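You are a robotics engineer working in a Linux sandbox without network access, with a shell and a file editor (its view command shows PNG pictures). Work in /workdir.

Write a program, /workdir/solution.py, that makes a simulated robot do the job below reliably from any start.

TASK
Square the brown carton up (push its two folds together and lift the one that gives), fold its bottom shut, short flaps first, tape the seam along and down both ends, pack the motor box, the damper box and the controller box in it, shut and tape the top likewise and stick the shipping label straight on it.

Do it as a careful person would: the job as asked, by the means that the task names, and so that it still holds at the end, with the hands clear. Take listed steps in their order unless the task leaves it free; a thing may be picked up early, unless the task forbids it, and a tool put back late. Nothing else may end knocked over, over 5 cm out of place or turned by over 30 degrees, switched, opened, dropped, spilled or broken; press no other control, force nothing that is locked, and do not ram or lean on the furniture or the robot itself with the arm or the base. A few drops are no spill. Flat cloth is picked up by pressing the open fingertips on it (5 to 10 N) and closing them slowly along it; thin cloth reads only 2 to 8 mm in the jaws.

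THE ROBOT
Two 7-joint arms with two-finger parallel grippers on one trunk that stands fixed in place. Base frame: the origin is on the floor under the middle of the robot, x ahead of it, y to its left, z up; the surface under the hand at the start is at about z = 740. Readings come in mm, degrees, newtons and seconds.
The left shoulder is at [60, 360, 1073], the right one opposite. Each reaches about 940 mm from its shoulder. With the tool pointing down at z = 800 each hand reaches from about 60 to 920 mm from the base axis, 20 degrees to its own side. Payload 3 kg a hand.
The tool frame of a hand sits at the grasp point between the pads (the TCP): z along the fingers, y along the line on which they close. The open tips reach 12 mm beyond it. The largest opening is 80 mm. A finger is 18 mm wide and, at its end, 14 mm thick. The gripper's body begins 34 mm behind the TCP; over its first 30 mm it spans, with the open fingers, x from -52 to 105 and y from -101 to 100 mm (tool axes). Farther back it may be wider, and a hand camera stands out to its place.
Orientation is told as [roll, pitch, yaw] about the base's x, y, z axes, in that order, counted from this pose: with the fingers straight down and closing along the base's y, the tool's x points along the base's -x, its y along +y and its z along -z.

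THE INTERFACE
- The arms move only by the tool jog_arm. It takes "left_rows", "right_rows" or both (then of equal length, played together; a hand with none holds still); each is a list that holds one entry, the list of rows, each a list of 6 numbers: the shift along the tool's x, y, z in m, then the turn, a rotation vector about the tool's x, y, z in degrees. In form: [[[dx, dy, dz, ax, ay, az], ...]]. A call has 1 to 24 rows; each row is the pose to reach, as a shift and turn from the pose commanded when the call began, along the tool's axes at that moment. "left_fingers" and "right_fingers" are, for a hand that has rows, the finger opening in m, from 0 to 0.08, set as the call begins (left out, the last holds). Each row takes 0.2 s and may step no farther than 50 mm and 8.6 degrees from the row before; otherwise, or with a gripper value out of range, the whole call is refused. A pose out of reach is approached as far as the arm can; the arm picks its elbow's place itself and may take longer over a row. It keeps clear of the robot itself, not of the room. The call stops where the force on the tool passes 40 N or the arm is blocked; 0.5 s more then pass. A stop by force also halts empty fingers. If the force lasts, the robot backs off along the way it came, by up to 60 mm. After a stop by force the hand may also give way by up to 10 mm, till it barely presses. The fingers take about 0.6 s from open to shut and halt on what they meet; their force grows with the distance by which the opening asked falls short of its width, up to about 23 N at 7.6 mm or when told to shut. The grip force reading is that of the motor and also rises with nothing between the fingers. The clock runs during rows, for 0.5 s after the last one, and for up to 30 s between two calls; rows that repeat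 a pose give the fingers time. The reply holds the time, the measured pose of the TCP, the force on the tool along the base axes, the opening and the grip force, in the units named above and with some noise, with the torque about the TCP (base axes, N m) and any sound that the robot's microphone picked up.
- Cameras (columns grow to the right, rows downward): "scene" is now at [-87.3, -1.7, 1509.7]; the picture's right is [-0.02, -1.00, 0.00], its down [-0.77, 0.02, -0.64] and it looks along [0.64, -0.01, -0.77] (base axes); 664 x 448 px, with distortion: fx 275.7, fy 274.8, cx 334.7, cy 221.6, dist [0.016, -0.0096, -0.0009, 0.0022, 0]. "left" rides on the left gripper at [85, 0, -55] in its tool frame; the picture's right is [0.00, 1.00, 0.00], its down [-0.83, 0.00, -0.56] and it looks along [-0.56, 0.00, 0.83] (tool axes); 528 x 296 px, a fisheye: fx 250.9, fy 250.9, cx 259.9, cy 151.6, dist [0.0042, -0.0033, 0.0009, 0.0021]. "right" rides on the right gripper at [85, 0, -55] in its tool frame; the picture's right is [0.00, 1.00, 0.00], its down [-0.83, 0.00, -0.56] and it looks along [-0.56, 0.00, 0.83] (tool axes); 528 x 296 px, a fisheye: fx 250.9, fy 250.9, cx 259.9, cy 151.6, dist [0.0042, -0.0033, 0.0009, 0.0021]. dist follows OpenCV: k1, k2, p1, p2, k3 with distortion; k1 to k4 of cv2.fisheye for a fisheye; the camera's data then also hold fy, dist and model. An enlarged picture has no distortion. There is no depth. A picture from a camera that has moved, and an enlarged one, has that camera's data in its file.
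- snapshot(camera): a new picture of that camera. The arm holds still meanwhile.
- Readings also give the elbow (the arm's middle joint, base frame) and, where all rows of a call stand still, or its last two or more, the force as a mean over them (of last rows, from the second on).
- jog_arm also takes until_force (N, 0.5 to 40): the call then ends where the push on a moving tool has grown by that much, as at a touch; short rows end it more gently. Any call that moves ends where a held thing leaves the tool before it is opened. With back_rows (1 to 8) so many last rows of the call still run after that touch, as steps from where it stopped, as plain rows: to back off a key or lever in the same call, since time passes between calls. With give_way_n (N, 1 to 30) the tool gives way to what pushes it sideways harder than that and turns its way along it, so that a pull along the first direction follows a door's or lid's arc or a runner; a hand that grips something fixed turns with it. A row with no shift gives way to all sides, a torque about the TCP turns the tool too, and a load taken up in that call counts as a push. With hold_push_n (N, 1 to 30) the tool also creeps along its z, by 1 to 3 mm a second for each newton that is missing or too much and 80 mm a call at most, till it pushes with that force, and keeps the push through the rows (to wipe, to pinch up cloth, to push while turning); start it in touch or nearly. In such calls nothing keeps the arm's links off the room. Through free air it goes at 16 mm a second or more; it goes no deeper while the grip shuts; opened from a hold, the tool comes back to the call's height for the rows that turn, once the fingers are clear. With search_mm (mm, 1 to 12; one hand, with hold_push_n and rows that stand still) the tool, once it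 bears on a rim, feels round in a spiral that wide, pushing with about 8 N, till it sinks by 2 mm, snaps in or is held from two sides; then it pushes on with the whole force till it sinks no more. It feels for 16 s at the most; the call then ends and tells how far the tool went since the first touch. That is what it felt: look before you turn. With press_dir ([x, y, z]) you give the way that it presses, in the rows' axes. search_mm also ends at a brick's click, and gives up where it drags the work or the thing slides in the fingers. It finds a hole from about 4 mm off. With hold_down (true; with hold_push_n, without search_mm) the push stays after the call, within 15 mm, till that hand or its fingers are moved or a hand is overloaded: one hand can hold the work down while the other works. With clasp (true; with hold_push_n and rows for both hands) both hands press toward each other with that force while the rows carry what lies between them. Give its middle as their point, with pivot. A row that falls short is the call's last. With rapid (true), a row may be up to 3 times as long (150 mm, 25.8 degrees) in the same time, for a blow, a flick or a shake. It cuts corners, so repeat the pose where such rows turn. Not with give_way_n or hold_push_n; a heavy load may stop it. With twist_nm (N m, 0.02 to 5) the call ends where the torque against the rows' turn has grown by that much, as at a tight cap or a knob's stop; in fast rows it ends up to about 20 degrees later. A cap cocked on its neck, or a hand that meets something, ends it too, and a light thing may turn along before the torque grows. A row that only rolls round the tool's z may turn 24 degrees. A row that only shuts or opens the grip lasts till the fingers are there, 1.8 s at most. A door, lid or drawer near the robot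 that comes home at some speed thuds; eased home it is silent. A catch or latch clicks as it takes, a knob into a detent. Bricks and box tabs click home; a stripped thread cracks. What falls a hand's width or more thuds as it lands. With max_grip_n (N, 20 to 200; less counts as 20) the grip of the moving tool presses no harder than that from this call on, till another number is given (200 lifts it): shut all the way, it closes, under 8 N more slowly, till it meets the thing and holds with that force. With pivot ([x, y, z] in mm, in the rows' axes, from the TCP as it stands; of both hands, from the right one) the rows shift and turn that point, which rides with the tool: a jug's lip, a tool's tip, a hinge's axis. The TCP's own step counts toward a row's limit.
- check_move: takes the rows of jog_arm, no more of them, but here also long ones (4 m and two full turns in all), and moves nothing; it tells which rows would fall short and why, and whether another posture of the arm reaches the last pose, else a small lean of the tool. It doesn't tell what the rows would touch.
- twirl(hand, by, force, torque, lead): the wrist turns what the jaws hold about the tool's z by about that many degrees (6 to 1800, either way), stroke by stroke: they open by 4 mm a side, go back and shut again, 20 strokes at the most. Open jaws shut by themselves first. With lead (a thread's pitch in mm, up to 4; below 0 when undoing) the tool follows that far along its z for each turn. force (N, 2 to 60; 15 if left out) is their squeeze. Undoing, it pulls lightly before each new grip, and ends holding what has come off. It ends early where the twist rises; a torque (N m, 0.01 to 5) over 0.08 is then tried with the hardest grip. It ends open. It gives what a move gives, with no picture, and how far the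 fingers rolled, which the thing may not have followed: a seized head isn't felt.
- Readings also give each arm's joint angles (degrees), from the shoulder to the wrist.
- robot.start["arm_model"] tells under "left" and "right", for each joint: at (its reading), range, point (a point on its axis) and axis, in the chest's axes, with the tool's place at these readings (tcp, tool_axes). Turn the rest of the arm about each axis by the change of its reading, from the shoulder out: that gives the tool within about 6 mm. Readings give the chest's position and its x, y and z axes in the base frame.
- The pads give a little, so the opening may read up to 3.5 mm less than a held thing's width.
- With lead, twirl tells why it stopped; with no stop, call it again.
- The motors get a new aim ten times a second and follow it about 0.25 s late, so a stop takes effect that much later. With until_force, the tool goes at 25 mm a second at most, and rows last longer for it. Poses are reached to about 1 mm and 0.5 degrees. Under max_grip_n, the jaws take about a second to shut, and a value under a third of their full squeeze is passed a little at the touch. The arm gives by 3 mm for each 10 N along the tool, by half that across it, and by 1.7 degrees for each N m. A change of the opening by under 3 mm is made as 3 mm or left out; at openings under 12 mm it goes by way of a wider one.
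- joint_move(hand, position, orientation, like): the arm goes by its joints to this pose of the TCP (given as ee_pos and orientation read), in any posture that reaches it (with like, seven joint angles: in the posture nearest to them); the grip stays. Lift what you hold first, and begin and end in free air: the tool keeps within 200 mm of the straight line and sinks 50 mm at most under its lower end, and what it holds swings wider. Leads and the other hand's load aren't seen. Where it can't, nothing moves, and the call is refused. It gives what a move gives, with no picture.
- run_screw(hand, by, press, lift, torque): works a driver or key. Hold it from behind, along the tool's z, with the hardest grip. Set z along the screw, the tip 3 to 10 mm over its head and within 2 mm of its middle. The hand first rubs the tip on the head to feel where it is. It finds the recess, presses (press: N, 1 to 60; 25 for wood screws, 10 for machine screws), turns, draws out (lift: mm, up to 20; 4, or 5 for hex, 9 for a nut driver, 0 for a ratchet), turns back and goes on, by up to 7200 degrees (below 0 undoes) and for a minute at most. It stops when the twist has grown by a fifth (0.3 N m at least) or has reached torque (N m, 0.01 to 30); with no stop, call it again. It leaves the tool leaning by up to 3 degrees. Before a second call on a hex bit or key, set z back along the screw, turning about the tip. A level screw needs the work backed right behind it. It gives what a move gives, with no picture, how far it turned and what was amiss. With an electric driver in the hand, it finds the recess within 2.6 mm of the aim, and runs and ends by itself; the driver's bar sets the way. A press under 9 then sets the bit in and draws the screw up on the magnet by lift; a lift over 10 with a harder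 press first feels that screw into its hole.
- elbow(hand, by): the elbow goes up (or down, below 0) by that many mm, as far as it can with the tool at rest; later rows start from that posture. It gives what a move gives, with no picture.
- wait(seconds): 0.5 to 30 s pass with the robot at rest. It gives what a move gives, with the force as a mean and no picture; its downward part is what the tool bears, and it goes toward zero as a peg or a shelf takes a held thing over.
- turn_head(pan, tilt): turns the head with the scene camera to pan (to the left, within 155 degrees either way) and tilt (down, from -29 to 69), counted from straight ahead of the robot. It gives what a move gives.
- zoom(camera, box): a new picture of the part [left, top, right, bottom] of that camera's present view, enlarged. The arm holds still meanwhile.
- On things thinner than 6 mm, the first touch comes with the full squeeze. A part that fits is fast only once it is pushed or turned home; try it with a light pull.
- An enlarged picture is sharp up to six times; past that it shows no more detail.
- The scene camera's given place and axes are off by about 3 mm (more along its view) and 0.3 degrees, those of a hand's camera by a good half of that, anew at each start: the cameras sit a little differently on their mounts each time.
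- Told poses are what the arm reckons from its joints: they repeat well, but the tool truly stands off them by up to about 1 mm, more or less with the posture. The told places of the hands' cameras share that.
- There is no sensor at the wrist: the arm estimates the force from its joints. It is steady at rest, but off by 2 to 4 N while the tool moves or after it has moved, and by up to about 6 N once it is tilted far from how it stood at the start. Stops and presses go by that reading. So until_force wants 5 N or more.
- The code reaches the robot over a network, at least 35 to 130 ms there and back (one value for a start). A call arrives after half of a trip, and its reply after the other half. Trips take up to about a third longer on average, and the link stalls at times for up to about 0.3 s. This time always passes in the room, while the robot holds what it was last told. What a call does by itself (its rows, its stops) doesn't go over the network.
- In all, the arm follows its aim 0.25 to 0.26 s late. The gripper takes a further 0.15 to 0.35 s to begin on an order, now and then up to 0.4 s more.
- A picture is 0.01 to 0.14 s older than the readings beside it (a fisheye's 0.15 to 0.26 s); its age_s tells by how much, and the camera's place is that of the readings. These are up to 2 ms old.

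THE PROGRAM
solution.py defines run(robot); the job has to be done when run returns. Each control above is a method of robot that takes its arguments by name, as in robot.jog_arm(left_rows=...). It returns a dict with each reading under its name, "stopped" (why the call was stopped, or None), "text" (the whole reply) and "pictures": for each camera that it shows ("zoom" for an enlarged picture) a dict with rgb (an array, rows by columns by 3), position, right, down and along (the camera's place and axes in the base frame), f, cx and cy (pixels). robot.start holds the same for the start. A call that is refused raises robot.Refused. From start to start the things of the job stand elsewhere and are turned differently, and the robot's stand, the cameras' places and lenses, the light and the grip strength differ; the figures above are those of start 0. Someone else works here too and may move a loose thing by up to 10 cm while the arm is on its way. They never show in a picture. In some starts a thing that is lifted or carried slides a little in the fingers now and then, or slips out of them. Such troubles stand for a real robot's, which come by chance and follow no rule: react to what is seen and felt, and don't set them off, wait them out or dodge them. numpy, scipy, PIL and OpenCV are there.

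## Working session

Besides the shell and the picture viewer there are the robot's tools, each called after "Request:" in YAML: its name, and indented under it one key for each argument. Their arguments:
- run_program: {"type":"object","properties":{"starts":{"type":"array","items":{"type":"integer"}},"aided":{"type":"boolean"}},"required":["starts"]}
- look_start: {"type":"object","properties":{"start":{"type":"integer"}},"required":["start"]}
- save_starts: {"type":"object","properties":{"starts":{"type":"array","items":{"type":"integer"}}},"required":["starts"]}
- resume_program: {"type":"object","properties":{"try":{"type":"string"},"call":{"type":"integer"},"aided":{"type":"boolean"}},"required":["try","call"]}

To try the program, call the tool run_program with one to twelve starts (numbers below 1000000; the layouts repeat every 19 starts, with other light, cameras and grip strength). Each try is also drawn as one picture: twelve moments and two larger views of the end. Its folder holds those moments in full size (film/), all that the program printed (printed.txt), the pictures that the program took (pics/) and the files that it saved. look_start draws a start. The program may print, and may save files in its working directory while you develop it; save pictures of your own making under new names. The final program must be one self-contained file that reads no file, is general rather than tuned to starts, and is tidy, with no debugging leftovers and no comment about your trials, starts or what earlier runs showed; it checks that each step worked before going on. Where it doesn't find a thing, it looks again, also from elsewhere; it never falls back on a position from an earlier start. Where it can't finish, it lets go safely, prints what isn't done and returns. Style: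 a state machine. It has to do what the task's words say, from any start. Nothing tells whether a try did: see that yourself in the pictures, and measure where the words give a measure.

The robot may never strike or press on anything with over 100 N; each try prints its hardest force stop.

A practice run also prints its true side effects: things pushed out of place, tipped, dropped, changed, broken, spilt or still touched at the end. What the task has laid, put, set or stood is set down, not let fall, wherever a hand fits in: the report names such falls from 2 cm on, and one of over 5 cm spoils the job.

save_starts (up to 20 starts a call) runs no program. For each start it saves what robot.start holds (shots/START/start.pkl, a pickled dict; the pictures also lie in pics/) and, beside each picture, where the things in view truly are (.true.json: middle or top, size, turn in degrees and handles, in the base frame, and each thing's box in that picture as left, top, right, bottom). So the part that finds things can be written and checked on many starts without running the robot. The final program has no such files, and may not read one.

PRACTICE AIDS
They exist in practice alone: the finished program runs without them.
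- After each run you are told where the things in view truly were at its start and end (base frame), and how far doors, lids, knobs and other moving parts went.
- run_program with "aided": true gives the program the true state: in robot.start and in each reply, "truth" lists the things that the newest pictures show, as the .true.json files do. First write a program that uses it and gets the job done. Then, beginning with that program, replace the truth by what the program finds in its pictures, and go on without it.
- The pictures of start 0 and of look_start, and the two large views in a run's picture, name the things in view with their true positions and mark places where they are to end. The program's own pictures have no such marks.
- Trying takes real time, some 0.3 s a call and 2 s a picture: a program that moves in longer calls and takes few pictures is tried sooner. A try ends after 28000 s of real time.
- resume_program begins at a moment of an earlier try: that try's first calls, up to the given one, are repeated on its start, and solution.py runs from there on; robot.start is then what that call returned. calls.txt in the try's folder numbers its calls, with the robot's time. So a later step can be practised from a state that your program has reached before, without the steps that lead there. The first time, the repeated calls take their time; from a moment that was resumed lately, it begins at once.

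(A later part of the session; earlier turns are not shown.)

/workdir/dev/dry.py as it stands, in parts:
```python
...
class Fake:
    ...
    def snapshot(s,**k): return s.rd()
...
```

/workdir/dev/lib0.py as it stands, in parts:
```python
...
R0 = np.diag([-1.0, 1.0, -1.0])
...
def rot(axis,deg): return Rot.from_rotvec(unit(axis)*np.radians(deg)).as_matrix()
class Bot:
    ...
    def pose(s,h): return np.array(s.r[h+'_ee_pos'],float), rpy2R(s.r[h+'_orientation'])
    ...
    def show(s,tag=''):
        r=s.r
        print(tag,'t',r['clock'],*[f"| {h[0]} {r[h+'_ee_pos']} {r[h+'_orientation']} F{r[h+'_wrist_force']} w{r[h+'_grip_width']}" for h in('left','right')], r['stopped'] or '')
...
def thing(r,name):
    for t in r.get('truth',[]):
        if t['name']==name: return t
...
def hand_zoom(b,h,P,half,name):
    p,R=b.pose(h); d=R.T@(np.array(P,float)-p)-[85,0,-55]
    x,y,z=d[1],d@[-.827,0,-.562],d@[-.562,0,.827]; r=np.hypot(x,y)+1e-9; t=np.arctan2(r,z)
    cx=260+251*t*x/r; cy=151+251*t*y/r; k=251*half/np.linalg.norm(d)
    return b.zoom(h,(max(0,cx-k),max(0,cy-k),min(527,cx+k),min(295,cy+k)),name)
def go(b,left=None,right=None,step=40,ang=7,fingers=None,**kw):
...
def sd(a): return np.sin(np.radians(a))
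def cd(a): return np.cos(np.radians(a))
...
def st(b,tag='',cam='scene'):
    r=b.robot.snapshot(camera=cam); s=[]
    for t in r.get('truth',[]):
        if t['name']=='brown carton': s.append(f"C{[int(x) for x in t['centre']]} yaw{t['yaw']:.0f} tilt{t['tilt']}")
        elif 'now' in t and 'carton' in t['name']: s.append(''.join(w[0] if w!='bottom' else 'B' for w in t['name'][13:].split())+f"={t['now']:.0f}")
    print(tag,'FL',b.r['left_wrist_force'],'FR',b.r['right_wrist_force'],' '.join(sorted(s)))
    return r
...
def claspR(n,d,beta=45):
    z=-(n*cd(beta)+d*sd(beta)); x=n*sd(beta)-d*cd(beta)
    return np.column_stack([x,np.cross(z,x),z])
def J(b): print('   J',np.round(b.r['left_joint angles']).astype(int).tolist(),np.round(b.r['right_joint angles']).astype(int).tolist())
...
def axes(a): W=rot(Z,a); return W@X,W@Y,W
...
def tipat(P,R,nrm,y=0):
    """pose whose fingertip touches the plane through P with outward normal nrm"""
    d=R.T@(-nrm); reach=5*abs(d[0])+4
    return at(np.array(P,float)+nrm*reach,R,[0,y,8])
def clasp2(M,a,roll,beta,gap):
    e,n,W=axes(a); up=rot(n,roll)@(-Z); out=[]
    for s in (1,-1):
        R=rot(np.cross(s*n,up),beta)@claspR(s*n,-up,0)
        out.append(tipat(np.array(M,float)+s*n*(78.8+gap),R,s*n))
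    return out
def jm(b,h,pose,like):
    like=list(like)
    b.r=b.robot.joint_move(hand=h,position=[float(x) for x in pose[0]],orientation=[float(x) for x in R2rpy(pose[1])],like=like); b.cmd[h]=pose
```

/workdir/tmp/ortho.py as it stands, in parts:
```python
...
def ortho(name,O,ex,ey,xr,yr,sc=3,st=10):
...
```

Request:
resume_program:
  try: "046_start5"
  call: 152
  aided: true

```text
start 5: the program ran to its end; ended at 353 s after 21 calls; force stops 0; side effects: ship carton is still touched; ship carton back is still touched; picture: runs/047_start5/film.png
truly, at the start (base frame, mm): brown carton middle [605.0, -264.0, 742.0], turned -85.0 degrees; motor box middle [489.0, -48.0, 765.0], turned 121.0 degrees; brown carton inside top [561.0, -268.0, 818.0], turned -85.0 degrees; damper box middle [478.0, 47.0, 757.0], turned 40.0 degrees; controller box middle [583.0, 98.0, 755.0], turned 84.0 degrees; shipping label middle [697.0, -33.0, 815.0], turned -106.0 degrees; brown carton back bottom flap middle [529.0, -421.0, 751.0], turned to 0.0 degrees (shut 90.0, open 0.0); brown carton back wall middle [618.0, -414.0, 751.0], turned to 178.0 degrees (shut 90.0, open 0.0); brown carton front bottom flap middle [517.0, -272.0, 742.0], turned to 0.0 degrees (shut 90.0, open 0.0); landing cloth middle [545.0, 239.0, 760.0], its own corners [[571.0, 339.0, 741.0], [606.0, 260.0, 756.0], [576.0, 188.0, 782.0], [428.0, 276.0, 741.0]], 23% lying open; brown carton left bottom flap middle [518.0, -236.0, 748.0], turned to 0.0 degrees (shut 90.0, open 0.0); brown carton back top flap middle [706.0, -406.0, 751.0], turned to 0.0 degrees (shut 90.0, open 0.0); brown carton left wall middle [603.0, -229.0, 748.0], turned to 2.0 degrees (shut 90.0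, open 0.0); brown carton front top flap middle [694.0, -257.0, 742.0], turned to 0.0 degrees (shut 90.0, open 0.0); label feeder middle [723.0, -40.0, 777.0], turned -106.0 degrees; brown carton left top flap middle [687.0, -222.0, 748.0], turned to 0.0 degrees (shut 90.0, open 0.0)
truly, at the end (base frame, mm): brown carton middle [538.0, -293.0, 857.0], turned 84.0 degrees; motor box middle [489.0, -48.0, 765.0], turned 121.0 degrees; damper box middle [478.0, 47.0, 757.0], turned 40.0 degrees; controller box middle [583.0, 98.0, 755.0], turned 84.0 degrees; shipping label middle [694.0, -22.0, 815.0], turned -112.0 degrees; brown carton back wall middle [551.0, -139.0, 854.0], turned to 91.5 degrees (shut 90.0, open 0.0); brown carton back bottom flap middle [598.0, -182.0, 854.0], turned to 90.1 degrees (shut 90.0, open 0.0); brown carton front bottom flap middle [591.0, -259.0, 857.0], turned to 90.2 degrees (shut 90.0, open 0.0); brown carton right bottom flap middle [591.0, -219.0, 782.0], turned to 89.9 degrees (shut 90.0, open 0.0); brown carton right wall middle [544.0, -216.0, 743.0], turned to 88.5 degrees (shut 90.0, open 0.0); brown carton front top flap middle [449.0, -284.0, 857.0], turned to 0.7 degrees (shut 90.0, open 0.0); brown carton back top flap middle [462.0, -132.0, 854.0], turned to 0.8 degrees (shut 90.0, open 0.0); brown carton left bottom flap middle [591.0, -221.0, 929.0], turned to 89.9 degrees (shut 90.0, open 0.0); label feeder middle [718.0, -31.0, 777.0], turned -112.0 degrees; brown carton right top flap middle [460.0, -208.0, 744.0], turned to 1.1 degrees (shut 90.0, open 0.0); brown carton left wall middle [544.0, -216.0, 967.0], turned to 88.5 degrees (shut 90.0, open 0.0)
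truly, parts that move: brown carton back bottom flap turns from 90 (shut) to 0 (open) degrees: 0 at the start, 0 to 90.3 on the way, 90.1 at the end; brown carton back wall turns from 90 (shut) to 0 (open) degrees: 178 at the start, 91.5 to 178 on the way, 91.5 at the end; brown carton front bottom flap turns from 90 (shut) to 0 (open) degrees: 0 at the start, 0 to 90.3 on the way, 90.2 at the end; brown carton left bottom flap turns from 90 (shut) to 0 (open) degrees: 0 at the start, 0 to 90 on the way, 89.9 at the end; brown carton back top flap turns from 90 (shut) to 0 (open) degrees: 0 at the start, -0.4 to 2 on the way, 0.8 at the end; brown carton left wall turns from 90 (shut) to 0 (open) degrees: 2 at the start, 2 to 88.5 on the way, 88.5 at the end; brown carton front top flap turns from 90 (shut) to 0 (open) degrees: 0 at the start, 0 to 2.4 on the way, 0.7 at the end; brown carton left top flap turns from 90 (shut) to 0 (open) degrees: 0 at the start, 0 to 1.4 on the way, 1.4 at the end
   J [37, 35, 7, 107, 131, 32, -152] [-15, 38, 2, 102, 49, 89, -146]
clasp FL [-7.3, 13.7, 2.0] FR [4.5, -15.4, -1.3] C[605, -311, 866] yaw19 tilt90 bBf=90 btf=1 bw=92 fBf=90 ftf=1 lBf=90 lw=88 rBf=90 rtf=-0 rw=88
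up25 FL [-6.4, 11.5, -0.7] FR [3.3, -12.6, -2.3] C[605, -311, 867] yaw19 tilt90 bBf=90 btf=1 bw=92 fBf=90 ftf=1 lBf=90 lw=88 rBf=90 rtf=-0 rw=88
up70 FL [-6.5, 10.8, -0.2] FR [3.2, -12.5, -3.0] C[605, -311, 900] yaw19 tilt90 bBf=90 btf=1 bw=92 fBf=90 ftf=1 lBf=90 lw=88 rBf=90 rtf=-0 rw=88
yaw FL [-2.0, 7.3, 0.8] FR [-0.3, -12.1, -3.1] C[570, -295, 890] yaw-5 tilt90 bBf=90 btf=1 bw=92 fBf=90 ftf=1 lBf=90 ltf=1 lw=88 rBf=90 rw=88
   J [30, 34, 4, 100, 87, 51, -127] [-15, 16, 2, 126, 67, 75, -141]
45 FL [0.1, 6.8, 7.3] FR [4.3, -11.7, 10.1] C[535, -282, 866] yaw-13 tilt90 bBf=90 btf=2 bw=92 fBf=90 ftf=0 lBf=90 lw=88 rBf=90 rtf=-0 rw=88
   J [23, 41, 7, 95, 94, 70, -91] [-17, 27, 0, 118, 71, 94, -104]
90 FL [-0.6, 8.8, 5.4] FR [1.1, -13.2, 1.3] C[519, -286, 866] yaw-10 tilt90 bBf=90 btf=-0 bw=92 fBf=90 ftf=2 lBf=90 lw=88 rBf=90 rtf=-0 rw=88
   J [19, 40, 13, 102, 108, 66, -57] [-18, 26, 0, 126, 83, 94, -62]
180 FL [-2.1, 11.6, 1.1] FR [-0.3, -13.0, -1.6] C[467, -289, 954] yaw-2 tilt88 bBf=90 btf=1 bw=92 fBf=90 ftf=1 lBf=90 lw=88 rBf=90 rtf=-0 rw=88
   J [26, 33, 11, 99, 73, 43, 64] [-8, 13, -2, 128, 63, 68, 43]
low FL [-0.5, 11.3, 3.0] FR [0.2, -13.1, 0.1] C[538, -293, 857] yaw87 tilt90 bBf=90 btf=1 bw=92 fBf=90 ftf=1 lBf=90 lw=88 rBf=90 rtf=1 rw=88
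[('', [538.0, -293.0, 857.0]), ('back wall', [551.0, -139.0, 854.0]), ('right wall', [544.0, -216.0, 743.0]), ('left wall', [544.0, -216.0, 967.0])]
```

```bash
cd /workdir; cat > dev/t.py <<'E'
def run(robot):
    np.set_printoptions(suppress=True)
    b=Bot(robot)
    def both(W,**k): go(b,left=[clasp2(*w)[0] for w in W],right=[clasp2(*w)[1] for w in W],**k)
    M=[582,-237]; a=19
    def sync(): b.cmd={h:b.pose(h) for h in b.cmd}
    both([([*M,875],a,0,-25,-1)]*2,step=4); st(b,'clasp')
    both([([*M,895],a,0,-25,-1)],step=4,clasp=True,hold_push_n=15); print(b.r['text'][-300:]); st(b,'builtin up20'); b.show(); sync()
    both([([*M,875],a,0,-25,-4)],step=4); both([([*M,875],a,0,-25,6)],step=4); st(b,'rel')
    for be in (0,-10,10):
        both([([*M,880],a,0,be,6)],step=4); both([([*M,880],a,0,be,-4)],step=4); st(b,be)
        both([([*M,900],a,0,be,-4)],step=4); st(b,'up20')
        both([([*M,880],a,0,be,-4),([*M,880],a,0,be,6)],step=4)
    hand_zoom(b,'right',b.pose('right')[0]+b.pose('right')[1]@[0,42,4],25,'a')
E
cat dev/lib0.py dev/t.py > solution.py
```

```text
(no output)
```

Request:
resume_program:
  try: "046_start5"
  call: 152
  aided: true

```text
start 5: the program ran to its end; ended at 349 s after 26 calls; force stops 0; side effects: ship carton is still touched; ship carton back is still touched; picture: runs/048_start5/film.png
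truly, at the start (base frame, mm): brown carton middle [605.0, -264.0, 742.0], turned -85.0 degrees; motor box middle [489.0, -48.0, 765.0], turned 121.0 degrees; brown carton inside top [561.0, -268.0, 818.0], turned -85.0 degrees; damper box middle [478.0, 47.0, 757.0], turned 40.0 degrees; controller box middle [583.0, 98.0, 755.0], turned 84.0 degrees; shipping label middle [697.0, -33.0, 815.0], turned -106.0 degrees; brown carton back bottom flap middle [529.0, -421.0, 751.0], turned to 0.0 degrees (shut 90.0, open 0.0); brown carton back wall middle [618.0, -414.0, 751.0], turned to 178.0 degrees (shut 90.0, open 0.0); brown carton front bottom flap middle [517.0, -272.0, 742.0], turned to 0.0 degrees (shut 90.0, open 0.0); landing cloth middle [545.0, 239.0, 760.0], its own corners [[571.0, 339.0, 741.0], [606.0, 260.0, 756.0], [576.0, 188.0, 782.0], [428.0, 276.0, 741.0]], 23% lying open; brown carton left bottom flap middle [518.0, -236.0, 748.0], turned to 0.0 degrees (shut 90.0, open 0.0); brown carton back top flap middle [706.0, -406.0, 751.0], turned to 0.0 degrees (shut 90.0, open 0.0); brown carton left wall middle [603.0, -229.0, 748.0], turned to 2.0 degrees (shut 90.0, open 0.0); brown carton front top flap middle [694.0, -257.0, 742.0], turned to 0.0 degrees (shut 90.0, open 0.0); label feeder middle [723.0, -40.0, 777.0], turned -106.0 degrees; brown carton left top flap middle [687.0, -222.0, 748.0], turned to 0.0 degrees (shut 90.0, open 0.0)
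truly, at the end (base frame, mm): brown carton middle [606.0, -309.0, 870.0], turned 20.0 degrees; motor box middle [478.0, -34.0, 765.0], turned 122.0 degrees; brown carton inside top [579.0, -237.0, 915.0], turned 20.0 degrees; damper box middle [478.0, 47.0, 757.0], turned 40.0 degrees; controller box middle [583.0, 98.0, 755.0], turned 84.0 degrees; shipping label middle [694.0, -22.0, 815.0], turned -112.0 degrees; brown carton back wall middle [558.0, -163.0, 870.0], turned to 91.5 degrees (shut 90.0, open 0.0); brown carton back bottom flap middle [569.0, -200.0, 921.0], turned to 90.1 degrees (shut 90.0, open 0.0); brown carton front bottom flap middle [591.0, -274.0, 921.0], turned to 90.2 degrees (shut 90.0, open 0.0); brown carton front top flap middle [608.0, -308.0, 781.0], turned to 0.6 degrees (shut 90.0, open 0.0); brown carton back top flap middle [561.0, -163.0, 782.0], turned to 1.5 degrees (shut 90.0, open 0.0); brown carton left bottom flap middle [511.0, -262.0, 915.0], turned to 89.9 degrees (shut 90.0, open 0.0); brown carton right bottom flap middle [649.0, -211.0, 919.0], turned to 89.9 degrees (shut 90.0, open 0.0); brown carton left wall middle [476.0, -273.0, 867.0], turned to 88.5 degrees (shut 90.0, open 0.0); brown carton right wall middle [687.0, -199.0, 874.0], turned to 88.5 degrees (shut 90.0, open 0.0); brown carton left top flap middle [480.0, -272.0, 782.0], turned to 1.4 degrees (shut 90.0, open 0.0)
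truly, parts that move: brown carton back bottom flap turns from 90 (shut) to 0 (open) degrees: 0 at the start, 0 to 90.3 on the way, 90.1 at the end; brown carton back wall turns from 90 (shut) to 0 (open) degrees: 178 at the start, 91.5 to 178 on the way, 91.5 at the end; brown carton front bottom flap turns from 90 (shut) to 0 (open) degrees: 0 at the start, 0 to 90.3 on the way, 90.2 at the end; brown carton left bottom flap turns from 90 (shut) to 0 (open) degrees: 0 at the start, 0 to 90 on the way, 89.9 at the end; brown carton back top flap turns from 90 (shut) to 0 (open) degrees: 0 at the start, -0.3 to 1.6 on the way, 1.5 at the end; brown carton left wall turns from 90 (shut) to 0 (open) degrees: 2 at the start, 2 to 88.5 on the way, 88.5 at the end; brown carton front top flap turns from 90 (shut) to 0 (open) degrees: 0 at the start, 0 to 0.7 on the way, 0.6 at the end; brown carton left top flap turns from 90 (shut) to 0 (open) degrees: 0 at the start, 0 to 1.4 on the way, 1.4 at the end
clasp FL [-7.0, 15.6, 2.0] FR [4.7, -16.9, -0.9] C[605, -311, 866] yaw19 tilt90 bBf=90 btf=1 bw=92 fBf=90 ftf=1 lBf=90 lw=88 rBf=90 rtf=-0 rw=88
left joints allow a turn about the tool's z of: [70.0, -340.0]
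right joints allow a turn about the tool's z of: [270.0, -70.0]
chest position: [0.0, -0.1, 1072.9]
chest axes: [[1.0, 0.0, -0.0001], [0.0, 1.0, 0.0], [0.0001, 0.0, 1.0]]
head pan, tilt: [-14.0, 50.3]
stops so far: 1, the hardest at 40 N
builtin up20 FL [-5.3, 12.7, 0.7] FR [3.6, -14.3, -2.3] C[605, -311, 866] yaw19 tilt90 bBf=90 btf=1 bw=92 fBf=90 ftf=1 lBf=90 lw=88 rBf=90 rtf=-0 rw=88
 t 327.2 | l [552.8, -149.0, 897.3] [0.1, -64.8, -71.2] F[-5.3, 12.7, 0.7] w76.2 | r [612.6, -325.8, 898.8] [0.0, -64.8, 108.7] F[3.6, -14.3, -2.3] w75.8 
rel FL [-2.1, 3.3, 1.9] FR [0.6, -5.4, -1.8] C[605, -310, 867] yaw19 tilt90 bBf=90 btf=1 bw=92 fBf=90 ftf=1 lBf=90 ltf=1 lw=88 rBf=90 rw=88
0 FL [-10.1, 18.7, 4.2] FR [6.8, -24.5, -3.6] C[606, -310, 870] yaw19 tilt90 bBf=90 btf=1 bw=92 fBf=90 ftf=1 lBf=90 ltf=1 lw=88 rBf=90 rtf=-0 rw=88
up20 FL [-9.3, 19.7, -0.3] FR [7.7, -23.6, -3.6] C[606, -310, 890] yaw19 tilt90 bBf=90 btf=1 bw=92 fBf=90 ftf=1 lBf=90 ltf=1 lw=88 rBf=90 rtf=-0 rw=88
-10 FL [-12.3, 21.7, 5.6] FR [6.1, -23.6, -3.0] C[606, -310, 869] yaw19 tilt90 bBf=90 btf=0 bw=92 fBf=90 ftf=1 lBf=90 ltf=1 lw=88 rBf=90 rw=88
up20 FL [-9.8, 21.1, 0.6] FR [7.8, -23.7, -3.5] C[606, -311, 889] yaw19 tilt91 bBf=90 btf=-0 bw=92 fBf=90 ftf=1 lBf=90 ltf=1 lw=88 rBf=90 rw=88
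10 FL [-12.6, 22.3, 5.7] FR [10.1, -24.6, -1.8] C[606, -311, 870] yaw19 tilt90 bBf=90 btf=1 bw=92 fBf=90 ftf=1 lBf=90 ltf=1 lw=88 rBf=90 rw=88
up20 FL [-10.4, 20.0, 0.5] FR [8.3, -23.9, -4.4] C[606, -311, 890] yaw19 tilt91 bBf=90 btf=1 bw=92 fBf=90 ftf=1 lBf=90 ltf=1 lw=88 rBf=90 rtf=-0 rw=88
```

```bash
cd /workdir; cat > dev/t.py <<'E'
def run(robot):
    np.set_printoptions(suppress=True)
    b=Bot(robot)
    def both(W,**k): go(b,left=[clasp2(*w)[0] for w in W],right=[clasp2(*w)[1] for w in W],**k)
    M=[582,-237]; a=19
    def s(tag):
        c=thing(robot.snapshot(camera='scene'),'brown carton back wall'); print(tag,b.r['left_wrist_force'],b.r['right_wrist_force'],c and c['centre'])
    for be,g in ((-25,-8),(-15,-2.5),(-10,-2.5),(-5,-2.5),(-10,-1.5),(-20,-2.5),(-40,-2.5),(-55,-2.5)):
        both([([*M,890],a,0,be,6)],step=8); both([([*M,890],a,0,be,g)],step=4); s((be,g))
        both([([*M,905],a,0,be,g)],step=4); s('   up15')
        both([([*M,890],a,0,be,g),([*M,890],a,0,be,6)],step=4)
E
cat dev/lib0.py dev/t.py > solution.py
```

```text
(no output)
```

Request:
resume_program:
  try: "046_start5"
  call: 151
  aided: true

```text
start 5: the program ran to its end; ended at 370 s after 48 calls; force stops 0; side effects: none; picture: runs/049_start5/film.png
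truly, at the start (base frame, mm): brown carton middle [605.0, -264.0, 742.0], turned -85.0 degrees; motor box middle [489.0, -48.0, 765.0], turned 121.0 degrees; brown carton inside top [561.0, -268.0, 818.0], turned -85.0 degrees; damper box middle [478.0, 47.0, 757.0], turned 40.0 degrees; controller box middle [583.0, 98.0, 755.0], turned 84.0 degrees; shipping label middle [697.0, -33.0, 815.0], turned -106.0 degrees; brown carton back bottom flap middle [529.0, -421.0, 751.0], turned to 0.0 degrees (shut 90.0, open 0.0); brown carton back wall middle [618.0, -414.0, 751.0], turned to 178.0 degrees (shut 90.0, open 0.0); brown carton front bottom flap middle [517.0, -272.0, 742.0], turned to 0.0 degrees (shut 90.0, open 0.0); landing cloth middle [545.0, 239.0, 760.0], its own corners [[571.0, 339.0, 741.0], [606.0, 260.0, 756.0], [576.0, 188.0, 782.0], [428.0, 276.0, 741.0]], 23% lying open; brown carton left bottom flap middle [518.0, -236.0, 748.0], turned to 0.0 degrees (shut 90.0, open 0.0); brown carton back top flap middle [706.0, -406.0, 751.0], turned to 0.0 degrees (shut 90.0, open 0.0); brown carton left wall middle [603.0, -229.0, 748.0], turned to 2.0 degrees (shut 90.0, open 0.0); brown carton front top flap middle [694.0, -257.0, 742.0], turned to 0.0 degrees (shut 90.0, open 0.0); label feeder middle [723.0, -40.0, 777.0], turned -106.0 degrees; brown carton left top flap middle [687.0, -222.0, 748.0], turned to 0.0 degrees (shut 90.0, open 0.0)
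truly, at the end (base frame, mm): brown carton middle [605.0, -312.0, 866.0], turned 19.0 degrees; motor box middle [489.0, -48.0, 765.0], turned 121.0 degrees; brown carton inside top [580.0, -239.0, 911.0], turned 19.0 degrees; damper box middle [478.0, 47.0, 757.0], turned 40.0 degrees; controller box middle [583.0, 98.0, 755.0], turned 84.0 degrees; shipping label middle [694.0, -22.0, 815.0], turned -112.0 degrees; brown carton back wall middle [559.0, -165.0, 866.0], turned to 91.5 degrees (shut 90.0, open 0.0); brown carton front bottom flap middle [593.0, -275.0, 917.0], turned to 90.2 degrees (shut 90.0, open 0.0); brown carton back bottom flap middle [571.0, -201.0, 917.0], turned to 90.1 degrees (shut 90.0, open 0.0); brown carton back top flap middle [559.0, -166.0, 778.0], turned to 1.4 degrees (shut 90.0, open 0.0); brown carton front top flap middle [605.0, -311.0, 778.0], turned to 1.0 degrees (shut 90.0, open 0.0); brown carton left bottom flap middle [513.0, -263.0, 913.0], turned to 89.9 degrees (shut 90.0, open 0.0); brown carton right bottom flap middle [651.0, -214.0, 913.0], turned to 89.9 degrees (shut 90.0, open 0.0); brown carton right wall middle [688.0, -202.0, 866.0], turned to 88.5 degrees (shut 90.0, open 0.0); brown carton left wall middle [476.0, -275.0, 866.0], turned to 88.5 degrees (shut 90.0, open 0.0); brown carton right top flap middle [688.0, -202.0, 782.0], turned to -0.0 degrees (shut 90.0, open 0.0)
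truly, parts that move: brown carton back bottom flap turns from 90 (shut) to 0 (open) degrees: 0 at the start, 0 to 90.3 on the way, 90.1 at the end; brown carton back wall turns from 90 (shut) to 0 (open) degrees: 178 at the start, 91.5 to 178 on the way, 91.5 at the end; brown carton front bottom flap turns from 90 (shut) to 0 (open) degrees: 0 at the start, 0 to 90.3 on the way, 90.2 at the end; brown carton left bottom flap turns from 90 (shut) to 0 (open) degrees: 0 at the start, 0 to 90 on the way, 89.9 at the end; brown carton back top flap turns from 90 (shut) to 0 (open) degrees: 0 at the start, 0 to 1.6 on the way, 1.4 at the end; brown carton left wall turns from 90 (shut) to 0 (open) degrees: 2 at the start, 2 to 88.5 on the way, 88.5 at the end; brown carton front top flap turns from 90 (shut) to 0 (open) degrees: 0 at the start, 0 to 1 on the way, 1 at the end; brown carton left top flap turns from 90 (shut) to 0 (open) degrees: 0 at the start, 0 to 1.4 on the way, 1.4 at the end
(-25, -8) [-10.2, 18.2, 2.6] [6.5, -20.3, -1.2] [559.0, -165.0, 866.0]
   up15 [-7.9, 18.4, 0.1] [6.3, -20.3, -2.4] [559.0, -165.0, 866.0]
(-15, -2.5) [-7.4, 7.6, 2.6] [1.5, -10.8, -2.3] [559.0, -164.0, 866.0]
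   up15 [-5.4, 7.1, -0.5] [1.4, -10.4, -3.8] [559.0, -164.0, 879.0]
(-10, -2.5) [-4.6, 6.7, 3.4] [1.0, -9.6, -3.4] [559.0, -164.0, 866.0]
   up15 [-4.1, 7.6, 0.5] [1.0, -10.1, -3.3] [559.0, -164.0, 880.0]
(-5, -2.5) [-4.9, 7.6, 3.4] [2.3, -10.0, -2.0] [559.0, -164.0, 866.0]
   up15 [-5.0, 7.1, 1.8] [2.7, -10.3, -2.7] [559.0, -164.0, 880.0]
(-10, -1.5) [-4.7, 8.4, 5.9] [3.1, -8.4, -0.9] [559.0, -164.0, 866.0]
   up15 [-4.3, 7.4, 0.1] [1.9, -8.5, -1.6] [559.0, -165.0, 880.0]
(-20, -2.5) [-4.8, 10.1, 2.3] [4.1, -10.1, -2.4] [558.0, -164.0, 867.0]
   up15 [-5.6, 9.6, 0.7] [2.7, -9.6, -2.8] [558.0, -164.0, 867.0]
(-40, -2.5) [-5.9, 9.7, 1.1] [3.7, -11.9, -1.9] [558.0, -165.0, 866.0]
   up15 [-6.5, 10.4, -0.3] [4.5, -11.8, -2.4] [558.0, -165.0, 866.0]
(-55, -2.5) [-7.2, 11.5, 1.9] [3.9, -11.9, 0.0] [559.0, -165.0, 867.0]
   up15 [-5.7, 11.0, -0.8] [2.6, -11.7, -0.9] [559.0, -165.0, 866.0]
```

```bash
cd /workdir; cat >> dev/lib0.py <<'E'
def tip_over(b,C0,a0,C1,a1,H,L,grip,opening,beta=10,like=None):
    """quarter roll away from the robot; grip = (along e, up) from the middle of the bounding box"""
    def hands(k,rho,lift,gap,be):
        C=np.array(C0,float)+(np.array(C1,float)-C0)*k; e,n,W=axes(a0+(a1-a0)*k); Q=rot(n,rho)
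        G=np.array([*C,740+H/2*cd(rho)+L/2*sd(rho)+lift])+Q@(e*grip[0]+Z*grip[1]); cam=Q@-e; out=[]
        for s in (1,-1):
            R=rot(np.cross(s*n,cam),be)@claspR(s*n,-cam,0); out.append(tipat(G+s*n*(78.8+gap),R,s*n))
        return out
    def both(W,**k): go(b,left=[hands(*w)[0] for w in W],right=[hands(*w)[1] for w in W],**k)
    if like:
        for h,p,l in zip(('left','right'),hands(0,0,150,60,0),like): jm(b,h,p,l)
    both([(0,0,150,40,0),(0,0,0,15,0)],fingers={'left':opening,'right':opening}); J(b)
    both([(0,0,0,-4,0)],step=4); st(b,'clasp')
    both([(0,0,10,-4,0)]+[(min(1,r/45),r,10,-4,beta*r/90) for r in range(10,91,10)],step=10,ang=4); st(b,'rolled'); J(b)
    both([(1,90,-0.5,-4,beta)],step=3); r=st(b,'down')
    print([(t['name'][13:],t.get('centre')) for t in r['truth'] if 'carton' in t['name']])
    both([(1,90,-0.5,12,beta)],step=4); both([(1,90,20,70,beta),(1,90,150,90,beta)]); st(b,'free')
E
cat > dev/t.py <<'E'
def run(robot):
    np.set_printoptions(suppress=True)
    b=Bot(robot)
    like=[[34, 11, 6, 124, 123, 35, -60],[-19, 34, -2, 89, 51, 109, -50]]
    tip_over(b,[582,-237],19,[580,-215],0,178.8,226.8,(15,40),50,like=like)
    tip_over(b,[580,-215],0,[560,-215],-20,226.8,178.8,(0,40),70)
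E
python dev/dry.py 5; cat dev/lib0.py dev/t.py > solution.py
```

```text
[]
[]
```

```bash
cd /workdir; sed -i 's/(0,40),70/(4,40),70/' dev/t.py; cat dev/lib0.py dev/t.py > solution.py
```

```text
(no output)
```

Request:
resume_program:
  try: "042_start5"
  call: 148
  aided: true

```text
start 5: the program ran to its end; ended at 322 s after 4 calls; force stops 1, the hardest at 40 N; side effects: ship motor is still touched; picture: runs/050_start5/film.png
truly, at the start (base frame, mm): brown carton middle [605.0, -264.0, 742.0], turned -85.0 degrees; motor box middle [489.0, -48.0, 765.0], turned 121.0 degrees; brown carton inside top [561.0, -268.0, 818.0], turned -85.0 degrees; damper box middle [478.0, 47.0, 757.0], turned 40.0 degrees; controller box middle [583.0, 98.0, 755.0], turned 84.0 degrees; shipping label middle [697.0, -33.0, 815.0], turned -106.0 degrees; brown carton back bottom flap middle [529.0, -421.0, 751.0], turned to 0.0 degrees (shut 90.0, open 0.0); brown carton back wall middle [618.0, -414.0, 751.0], turned to 178.0 degrees (shut 90.0, open 0.0); brown carton front bottom flap middle [517.0, -272.0, 742.0], turned to 0.0 degrees (shut 90.0, open 0.0); landing cloth middle [545.0, 239.0, 760.0], its own corners [[571.0, 339.0, 741.0], [606.0, 260.0, 756.0], [576.0, 188.0, 782.0], [428.0, 276.0, 741.0]], 23% lying open; brown carton left bottom flap middle [518.0, -236.0, 748.0], turned to 0.0 degrees (shut 90.0, open 0.0); brown carton back top flap middle [706.0, -406.0, 751.0], turned to 0.0 degrees (shut 90.0, open 0.0); brown carton left wall middle [603.0, -229.0, 748.0], turned to 2.0 degrees (shut 90.0, open 0.0); brown carton front top flap middle [694.0, -257.0, 742.0], turned to 0.0 degrees (shut 90.0, open 0.0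); label feeder middle [723.0, -40.0, 777.0], turned -106.0 degrees; brown carton left top flap middle [687.0, -222.0, 748.0], turned to 0.0 degrees (shut 90.0, open 0.0)
truly, at the end (base frame, mm): brown carton middle [605.0, -310.0, 866.0], turned 19.0 degrees; motor box middle [489.0, -48.0, 765.0], turned 121.0 degrees; brown carton inside top [580.0, -237.0, 911.0], turned 19.0 degrees; damper box middle [478.0, 47.0, 757.0], turned 40.0 degrees; shipping label middle [694.0, -22.0, 815.0], turned -112.0 degrees; brown carton back wall middle [559.0, -163.0, 866.0], turned to 91.5 degrees (shut 90.0, open 0.0); brown carton back bottom flap middle [571.0, -199.0, 917.0], turned to 90.3 degrees (shut 90.0, open 0.0); brown carton front bottom flap middle [592.0, -273.0, 917.0], turned to 90.3 degrees (shut 90.0, open 0.0); brown carton front top flap middle [604.0, -309.0, 778.0], turned to 0.5 degrees (shut 90.0, open 0.0); brown carton back top flap middle [559.0, -164.0, 778.0], turned to 1.6 degrees (shut 90.0, open 0.0); brown carton right bottom flap middle [651.0, -212.0, 913.0], turned to 90.0 degrees (shut 90.0, open 0.0); brown carton left bottom flap middle [512.0, -261.0, 913.0], turned to 90.0 degrees (shut 90.0, open 0.0); brown carton right wall middle [688.0, -201.0, 866.0], turned to 88.5 degrees (shut 90.0, open 0.0); brown carton left wall middle [476.0, -272.0, 866.0], turned to 88.5 degrees (shut 90.0, open 0.0); brown carton right top flap middle [688.0, -201.0, 782.0], turned to -0.0 degrees (shut 90.0, open 0.0); brown carton left top flap middle [477.0, -272.0, 782.0], turned to 1.4 degrees (shut 90.0, open 0.0)
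truly, parts that move: brown carton back bottom flap turns from 90 (shut) to 0 (open) degrees: 0 at the start, 0 to 90.3 on the way, 90.3 at the end; brown carton back wall turns from 90 (shut) to 0 (open) degrees: 178 at the start, 91.5 to 178 on the way, 91.5 at the end; brown carton front bottom flap turns from 90 (shut) to 0 (open) degrees: 0 at the start, 0 to 90.3 on the way, 90.3 at the end; brown carton left bottom flap turns from 90 (shut) to 0 (open) degrees: 0 at the start, 0 to 90 on the way, 90 at the end; brown carton back top flap turns from 90 (shut) to 0 (open) degrees: 0 at the start, 0 to 1.6 on the way, 1.6 at the end; brown carton left wall turns from 90 (shut) to 0 (open) degrees: 2 at the start, 2 to 88.5 on the way, 88.5 at the end; brown carton front top flap turns from 90 (shut) to 0 (open) degrees: 0 at the start, 0 to 0.5 on the way, 0.5 at the end; brown carton left top flap turns from 90 (shut) to 0 (open) degrees: 0 at the start, 0 to 1.4 on the way, 1.4 at the end
STOP stopped in row 5 (left hand): the force on the tool passed its limit at 40 N (the readings are from after the stop); the commanded pose is now the measured one
 t 322.1 | l [561.0, -131.8, 887.4] [-89.9, -0.1, 18.9] F[-2.3, -1.7, 3.6] w50.2 | r [632.1, -335.0, 885.0] [90.0, -0.1, 19.2] F[1.1, -3.3, -2.5] w50.0 stopped in row 5 (left hand): the force on the tool passed its limit at 40 N (the readings are from after the stop); the commanded pose is now the measured one
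   J [18, 40, 20, 113, 136, 60, -80] [-24, 54, 8, 85, 56, 110, -53]
 FL [-2.3, -1.7, 3.6] FR [1.1, -3.3, -2.5] C[605, -310, 866] yaw19 tilt90 bBf=90 btf=2 bw=92 fBf=90 ftf=0 lBf=90 ltf=1 lw=88 rBf=90 rtf=-0 rw=88
```

```bash
cd /workdir; cat > tmp/lays.py <<'E'
import json,numpy as np,cv2,pickle
def T(n):
    d={}
    import glob
    for f in glob.glob(f'/workdir/shots/{n}/pics/000_*.true.json'):
        for t in json.load(open(f))['things']: d.setdefault(t['name'],t)
    return d
if __name__=='__main__':
  for n in range(19):
    d=T(n); c=d.get('landing cloth'); o=np.array(c['centre'][:2])-[495,389] if c else None
    s=f"{n:2d} off {np.round(o).astype(int) if o is not None else None} "
    for k in ('brown carton','motor box','damper box','controller box','label feeder','tape gun'):
        t=d.get(k); s+=f"| {k[:3]} "+(f"{t['centre'][0]:.0f},{t['centre'][1]:.0f},{t['yaw']:.0f} " if t else '? ')
    print(s)
  print(list(T(0).keys()))
E
python tmp/lays.py; ls shots/0 shots/0/pics; cat tmp/lay.py | head -60
```

```text
 0 off [0 0] | bro 576,-64,-103 | mot 430,62,165 | dam 417,157,-59 | con 529,243,60 | lab 701,168,-53 | tap ? 
 1 off [0 0] | bro 431,-106,-86 | mot 466,61,-87 | dam 433,173,-52 | con 552,187,121 | lab 699,161,-73 | tap ? 
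 2 off None | bro 423,-189,-91 | mot 383,-15,-86 | dam 543,-23,125 | con 412,149,49 | lab 621,100,-96 | tap ? 
 3 off [ 100 -150] | bro 587,-268,-88 | mot 621,96,25 | dam 525,32,79 | con 577,-67,75 | lab 780,37,-80 | tap ? 
 4 off [50  0] | bro 579,-89,-70 | mot 551,87,-105 | dam 463,248,-79 | con 570,234,-155 | lab ? | tap ? 
 5 off [  50 -150] | bro 605,-264,-85 | mot 489,-48,121 | dam 478,47,40 | con 583,98,84 | lab 723,-40,-106 | tap ? 
 6 off [ 150 -150] | bro 763,-235,-91 | mot 605,-23,107 | dam 589,74,-15 | con 708,-13,90 | lab 858,-20,-96 | tap ? 
 7 off [ 0 50] | bro 513,-38,-84 | mot 549,139,103 | dam 426,315,-177 | con 436,162,-165 | lab ? | tap ? 
 8 off [ 150 -100] | bro 710,-211,-106 | mot 546,-1,170 | dam 595,153,38 | con 706,139,-164 | lab 857,67,-121 | tap ? 
 9 off [50  0] | bro 638,-94,-77 | mot 510,65,148 | dam 456,223,-165 | con 604,165,85 | lab 738,151,-97 | tap ? 
10 off [   0 -100] | bro 612,-234,-74 | mot 476,-3,-20 | dam 389,149,-12 | con 486,114,130 | lab 641,38,-87 | tap ? 
11 off [ 100 -100] | bro 595,-273,-94 | mot 498,40,14 | dam 607,142,-35 | con 580,-63,157 | lab 759,74,-83 | tap ? 
12 off [   0 -100] | bro ? | mot 392,-155,-166 | dam 426,98,-112 | con 551,109,107 | lab 688,92,-56 | tap ? 
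13 off [ 100 -150] | bro ? | mot 486,-31,13 | dam 485,60,-35 | con 604,16,-109 | lab ? | tap ? 
14 off [ 150 -150] | bro 591,-304,-75 | mot 571,-37,-41 | dam 616,75,-177 | con 723,-76,121 | lab 820,71,-65 | tap ? 
15 off [ 100 -100] | bro 723,-158,-93 | mot 499,-25,-103 | dam 505,152,55 | con 609,59,-87 | lab 793,58,-85 | tap ? 
16 off [ 50 -50] | bro 524,-113,-83 | mot 469,102,-123 | dam 526,216,89 | con 573,78,-50 | lab 729,36,-99 | tap ? 
17 off [ -50 -150] | bro 465,-240,-90 | mot 637,-131,-54 | dam 384,66,-169 | con 460,-72,76 | lab 616,5,-90 | tap ? 
18 off [-50   0] | bro 523,-67,-86 | mot 333,97,139 | dam 363,200,145 | con 476,135,-130 | lab 640,146,-54 | tap ? 
['brown carton', 'motor box', 'brown carton inside', 'damper box', 'controller box', 'shipping label', 'brown carton back wall', 'brown carton back bottom flap', 'brown carton back top flap', 'landing cloth', 'brown carton front bottom flap', 'brown carton left wall', 'brown carton left bottom flap', 'brown carton front top flap', 'brown carton left top flap', 'label feeder']
shots/0:
pics
start.pkl

shots/0/pics:
000_left.json
000_left.png
000_left.true.json
000_right.json
000_right.png
000_right.true.json
000_scene.json
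000_scene.png
000_scene.true.json
import sys; sys.path.insert(0,'/workdir/dev')
from lib0 import *; import ik, itertools
def steps(cx,cy,a,zt,az=130):
    M=np.array([cx,cy,zt],float); W=rot(Z,a); e=W@X; n=W@Y
    def G(x,z,psi=0):
        p,Q=gp([x,0,z],psi); return M+W@p,W@Q
    def F(s,x,z): return at(M+s*n*(75+x)+z*Z,claspR(s*n,Z,60),[-7.8,0,10.8])
    d=W@np.array([cd(az),sd(az),0])
    L=at(M-65*e,claspR(d,Z,55),[-7.8,0,10.8]); H=at(M+30*e+n*58,claspR(n,Z,55),[-7.8,0,10.8])
    return dict(tape=[(L,G(135,-45,0)),(L,G(50,12,0)),(H,G(-110,12,45)),(H,G(-125,-45,45))],
      long=[(F(1,*w),F(-1,*w)) for w in((20,70),(-40,0))])
def ev(cx,cy,a):
    out={}
    for zt in (917,848):
        for k,L in steps(cx,cy,a,zt).items():
            for l,r in L:
                A,B=ik.best('left',*l),ik.best('right',*r,swr=(-25,40))
                g=ik.gap(A[1],B[1]) if A[1] and B[1] else (-1,'BT','BT')
                g=g[0]+(60 if g[1] in('BT','H1H2','BC') and g[2] in('BT','H1H2','BC') else 0)
                o=out.setdefault(k,[99,99,999]); o[:]=min(o[0],A[0]),min(o[1],B[0]),min(o[2],g)
    return out
if __name__=='__main__':
  for cy in(-80,-150,-220,-280):
    for cx in(530,570,610,640):
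        print(cx,cy,' | '.join(f"{a}: "+' '.join('/'.join(f'{v:.0f}' for v in o) for o in ev(cx,cy,a).values()) for a in(0,10,20,30)))
```

```bash
cd /workdir; cat > tmp/top.py <<'E'
import sys; sys.path.insert(0,'/workdir/tmp')
from ortho import *
ims=[]
for n in sys.argv[1:]:
    o=ortho(f'/workdir/shots/{n}/pics/000_scene',[0,0,740],[0,-1,0],[1,0,0],(-550,800),(250,1000),sc=0.58,st=50)
    cv2.putText(o,n,(20,40),0,1,(255,0,255),2); ims.append(o)
rows=[np.hstack(ims[i:i+2]) for i in range(0,len(ims),2)]
cv2.imwrite('/workdir/tmp/o.png',np.vstack(rows))
E
python tmp/top.py 0 5 6 7 17 18
```

```text
(no output)
```

View /workdir/tmp/o.png

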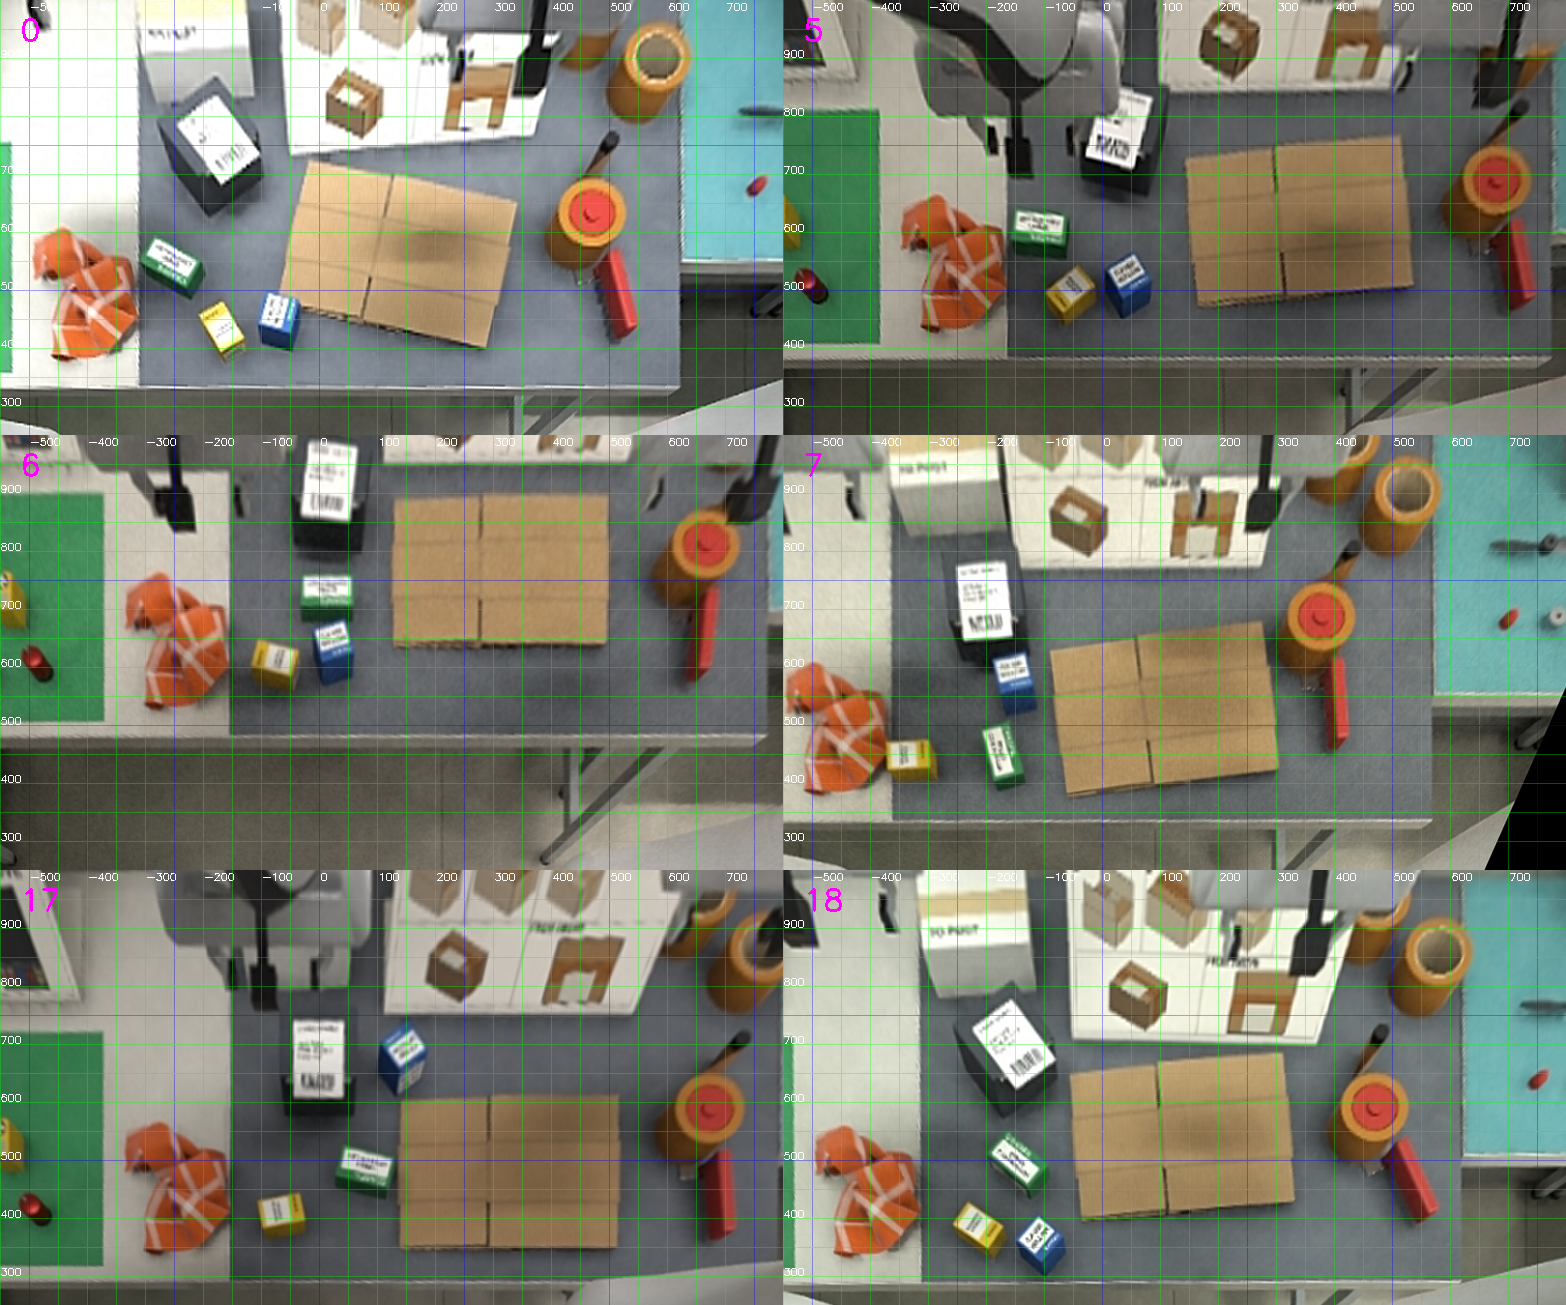

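```bash
cd /workdir; cat >> dev/lib0.py <<'E'
def move_box(b,h,P,yaw,top,P1,yaw1,opening=80):
    R=rot(Z,yaw)@R0; Q=rot(Z,yaw1)@R0; p=np.array([*P,top-15.]); q=np.array([*P1,top-15.])
    go(b,**{h:[(p+200*Z,R),(p+50*Z,R)]},fingers={h:opening}); go(b,**{h:[(p,R)]},step=15); go(b,**{h:[(p,R)]},fingers={h:0}); w=b.r[h+'_grip_width']
    go(b,**{h:[(p+70*Z,R),(q+70*Z,Q),(q+10*Z,Q)]},step=25); print('box',w,b.r[h+'_grip_width'],b.r[h+'_wrist_force']); go(b,**{h:[(q,Q)]},step=5); go(b,**{h:[(q,Q)]},fingers={h:opening}); go(b,**{h:[(q+200*Z,Q)]})
E
cat > dev/t.py <<'E'
def run(robot):
    np.set_printoptions(suppress=True)
    b=Bot(robot)
    jm(b,'left',(np.array([480,0,1050.]),rot(Z,-59)@R0),[30,10,5,120,0,55,-20])
    move_box(b,'left',[489,-48],-59,790,[450,135],-90)
    like=[[34, 11, 6, 124, 123, 35, -60],[-19, 34, -2, 89, 51, 109, -50]]
    tip_over(b,[582,-237],19,[580,-215],0,178.8,226.8,(15,40),50,like=like)
    tip_over(b,[580,-215],0,[560,-215],-20,226.8,178.8,(4,40),70)
E
python dev/dry.py 5; cat dev/lib0.py dev/t.py > solution.py
```

```text
DRY line [5] left JUMP (110, 8, [99, 33, -60, 134, 48, 39, -76], [-41, 44, 71, 136, -62, 48, -6])
box 80 80 [0, 0, 0]
DRY line [5] left JUMP (137, 0, [-36, 40, 57, 139, -68, 36, -14], [96, 42, -57, 139, 69, 37, -107])
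DRY line [5] left JUMP (135, 0, [94, 41, -55, 139, 69, 35, -107], [-44, 41, 66, 141, -66, 41, -16])
[]
[]
```

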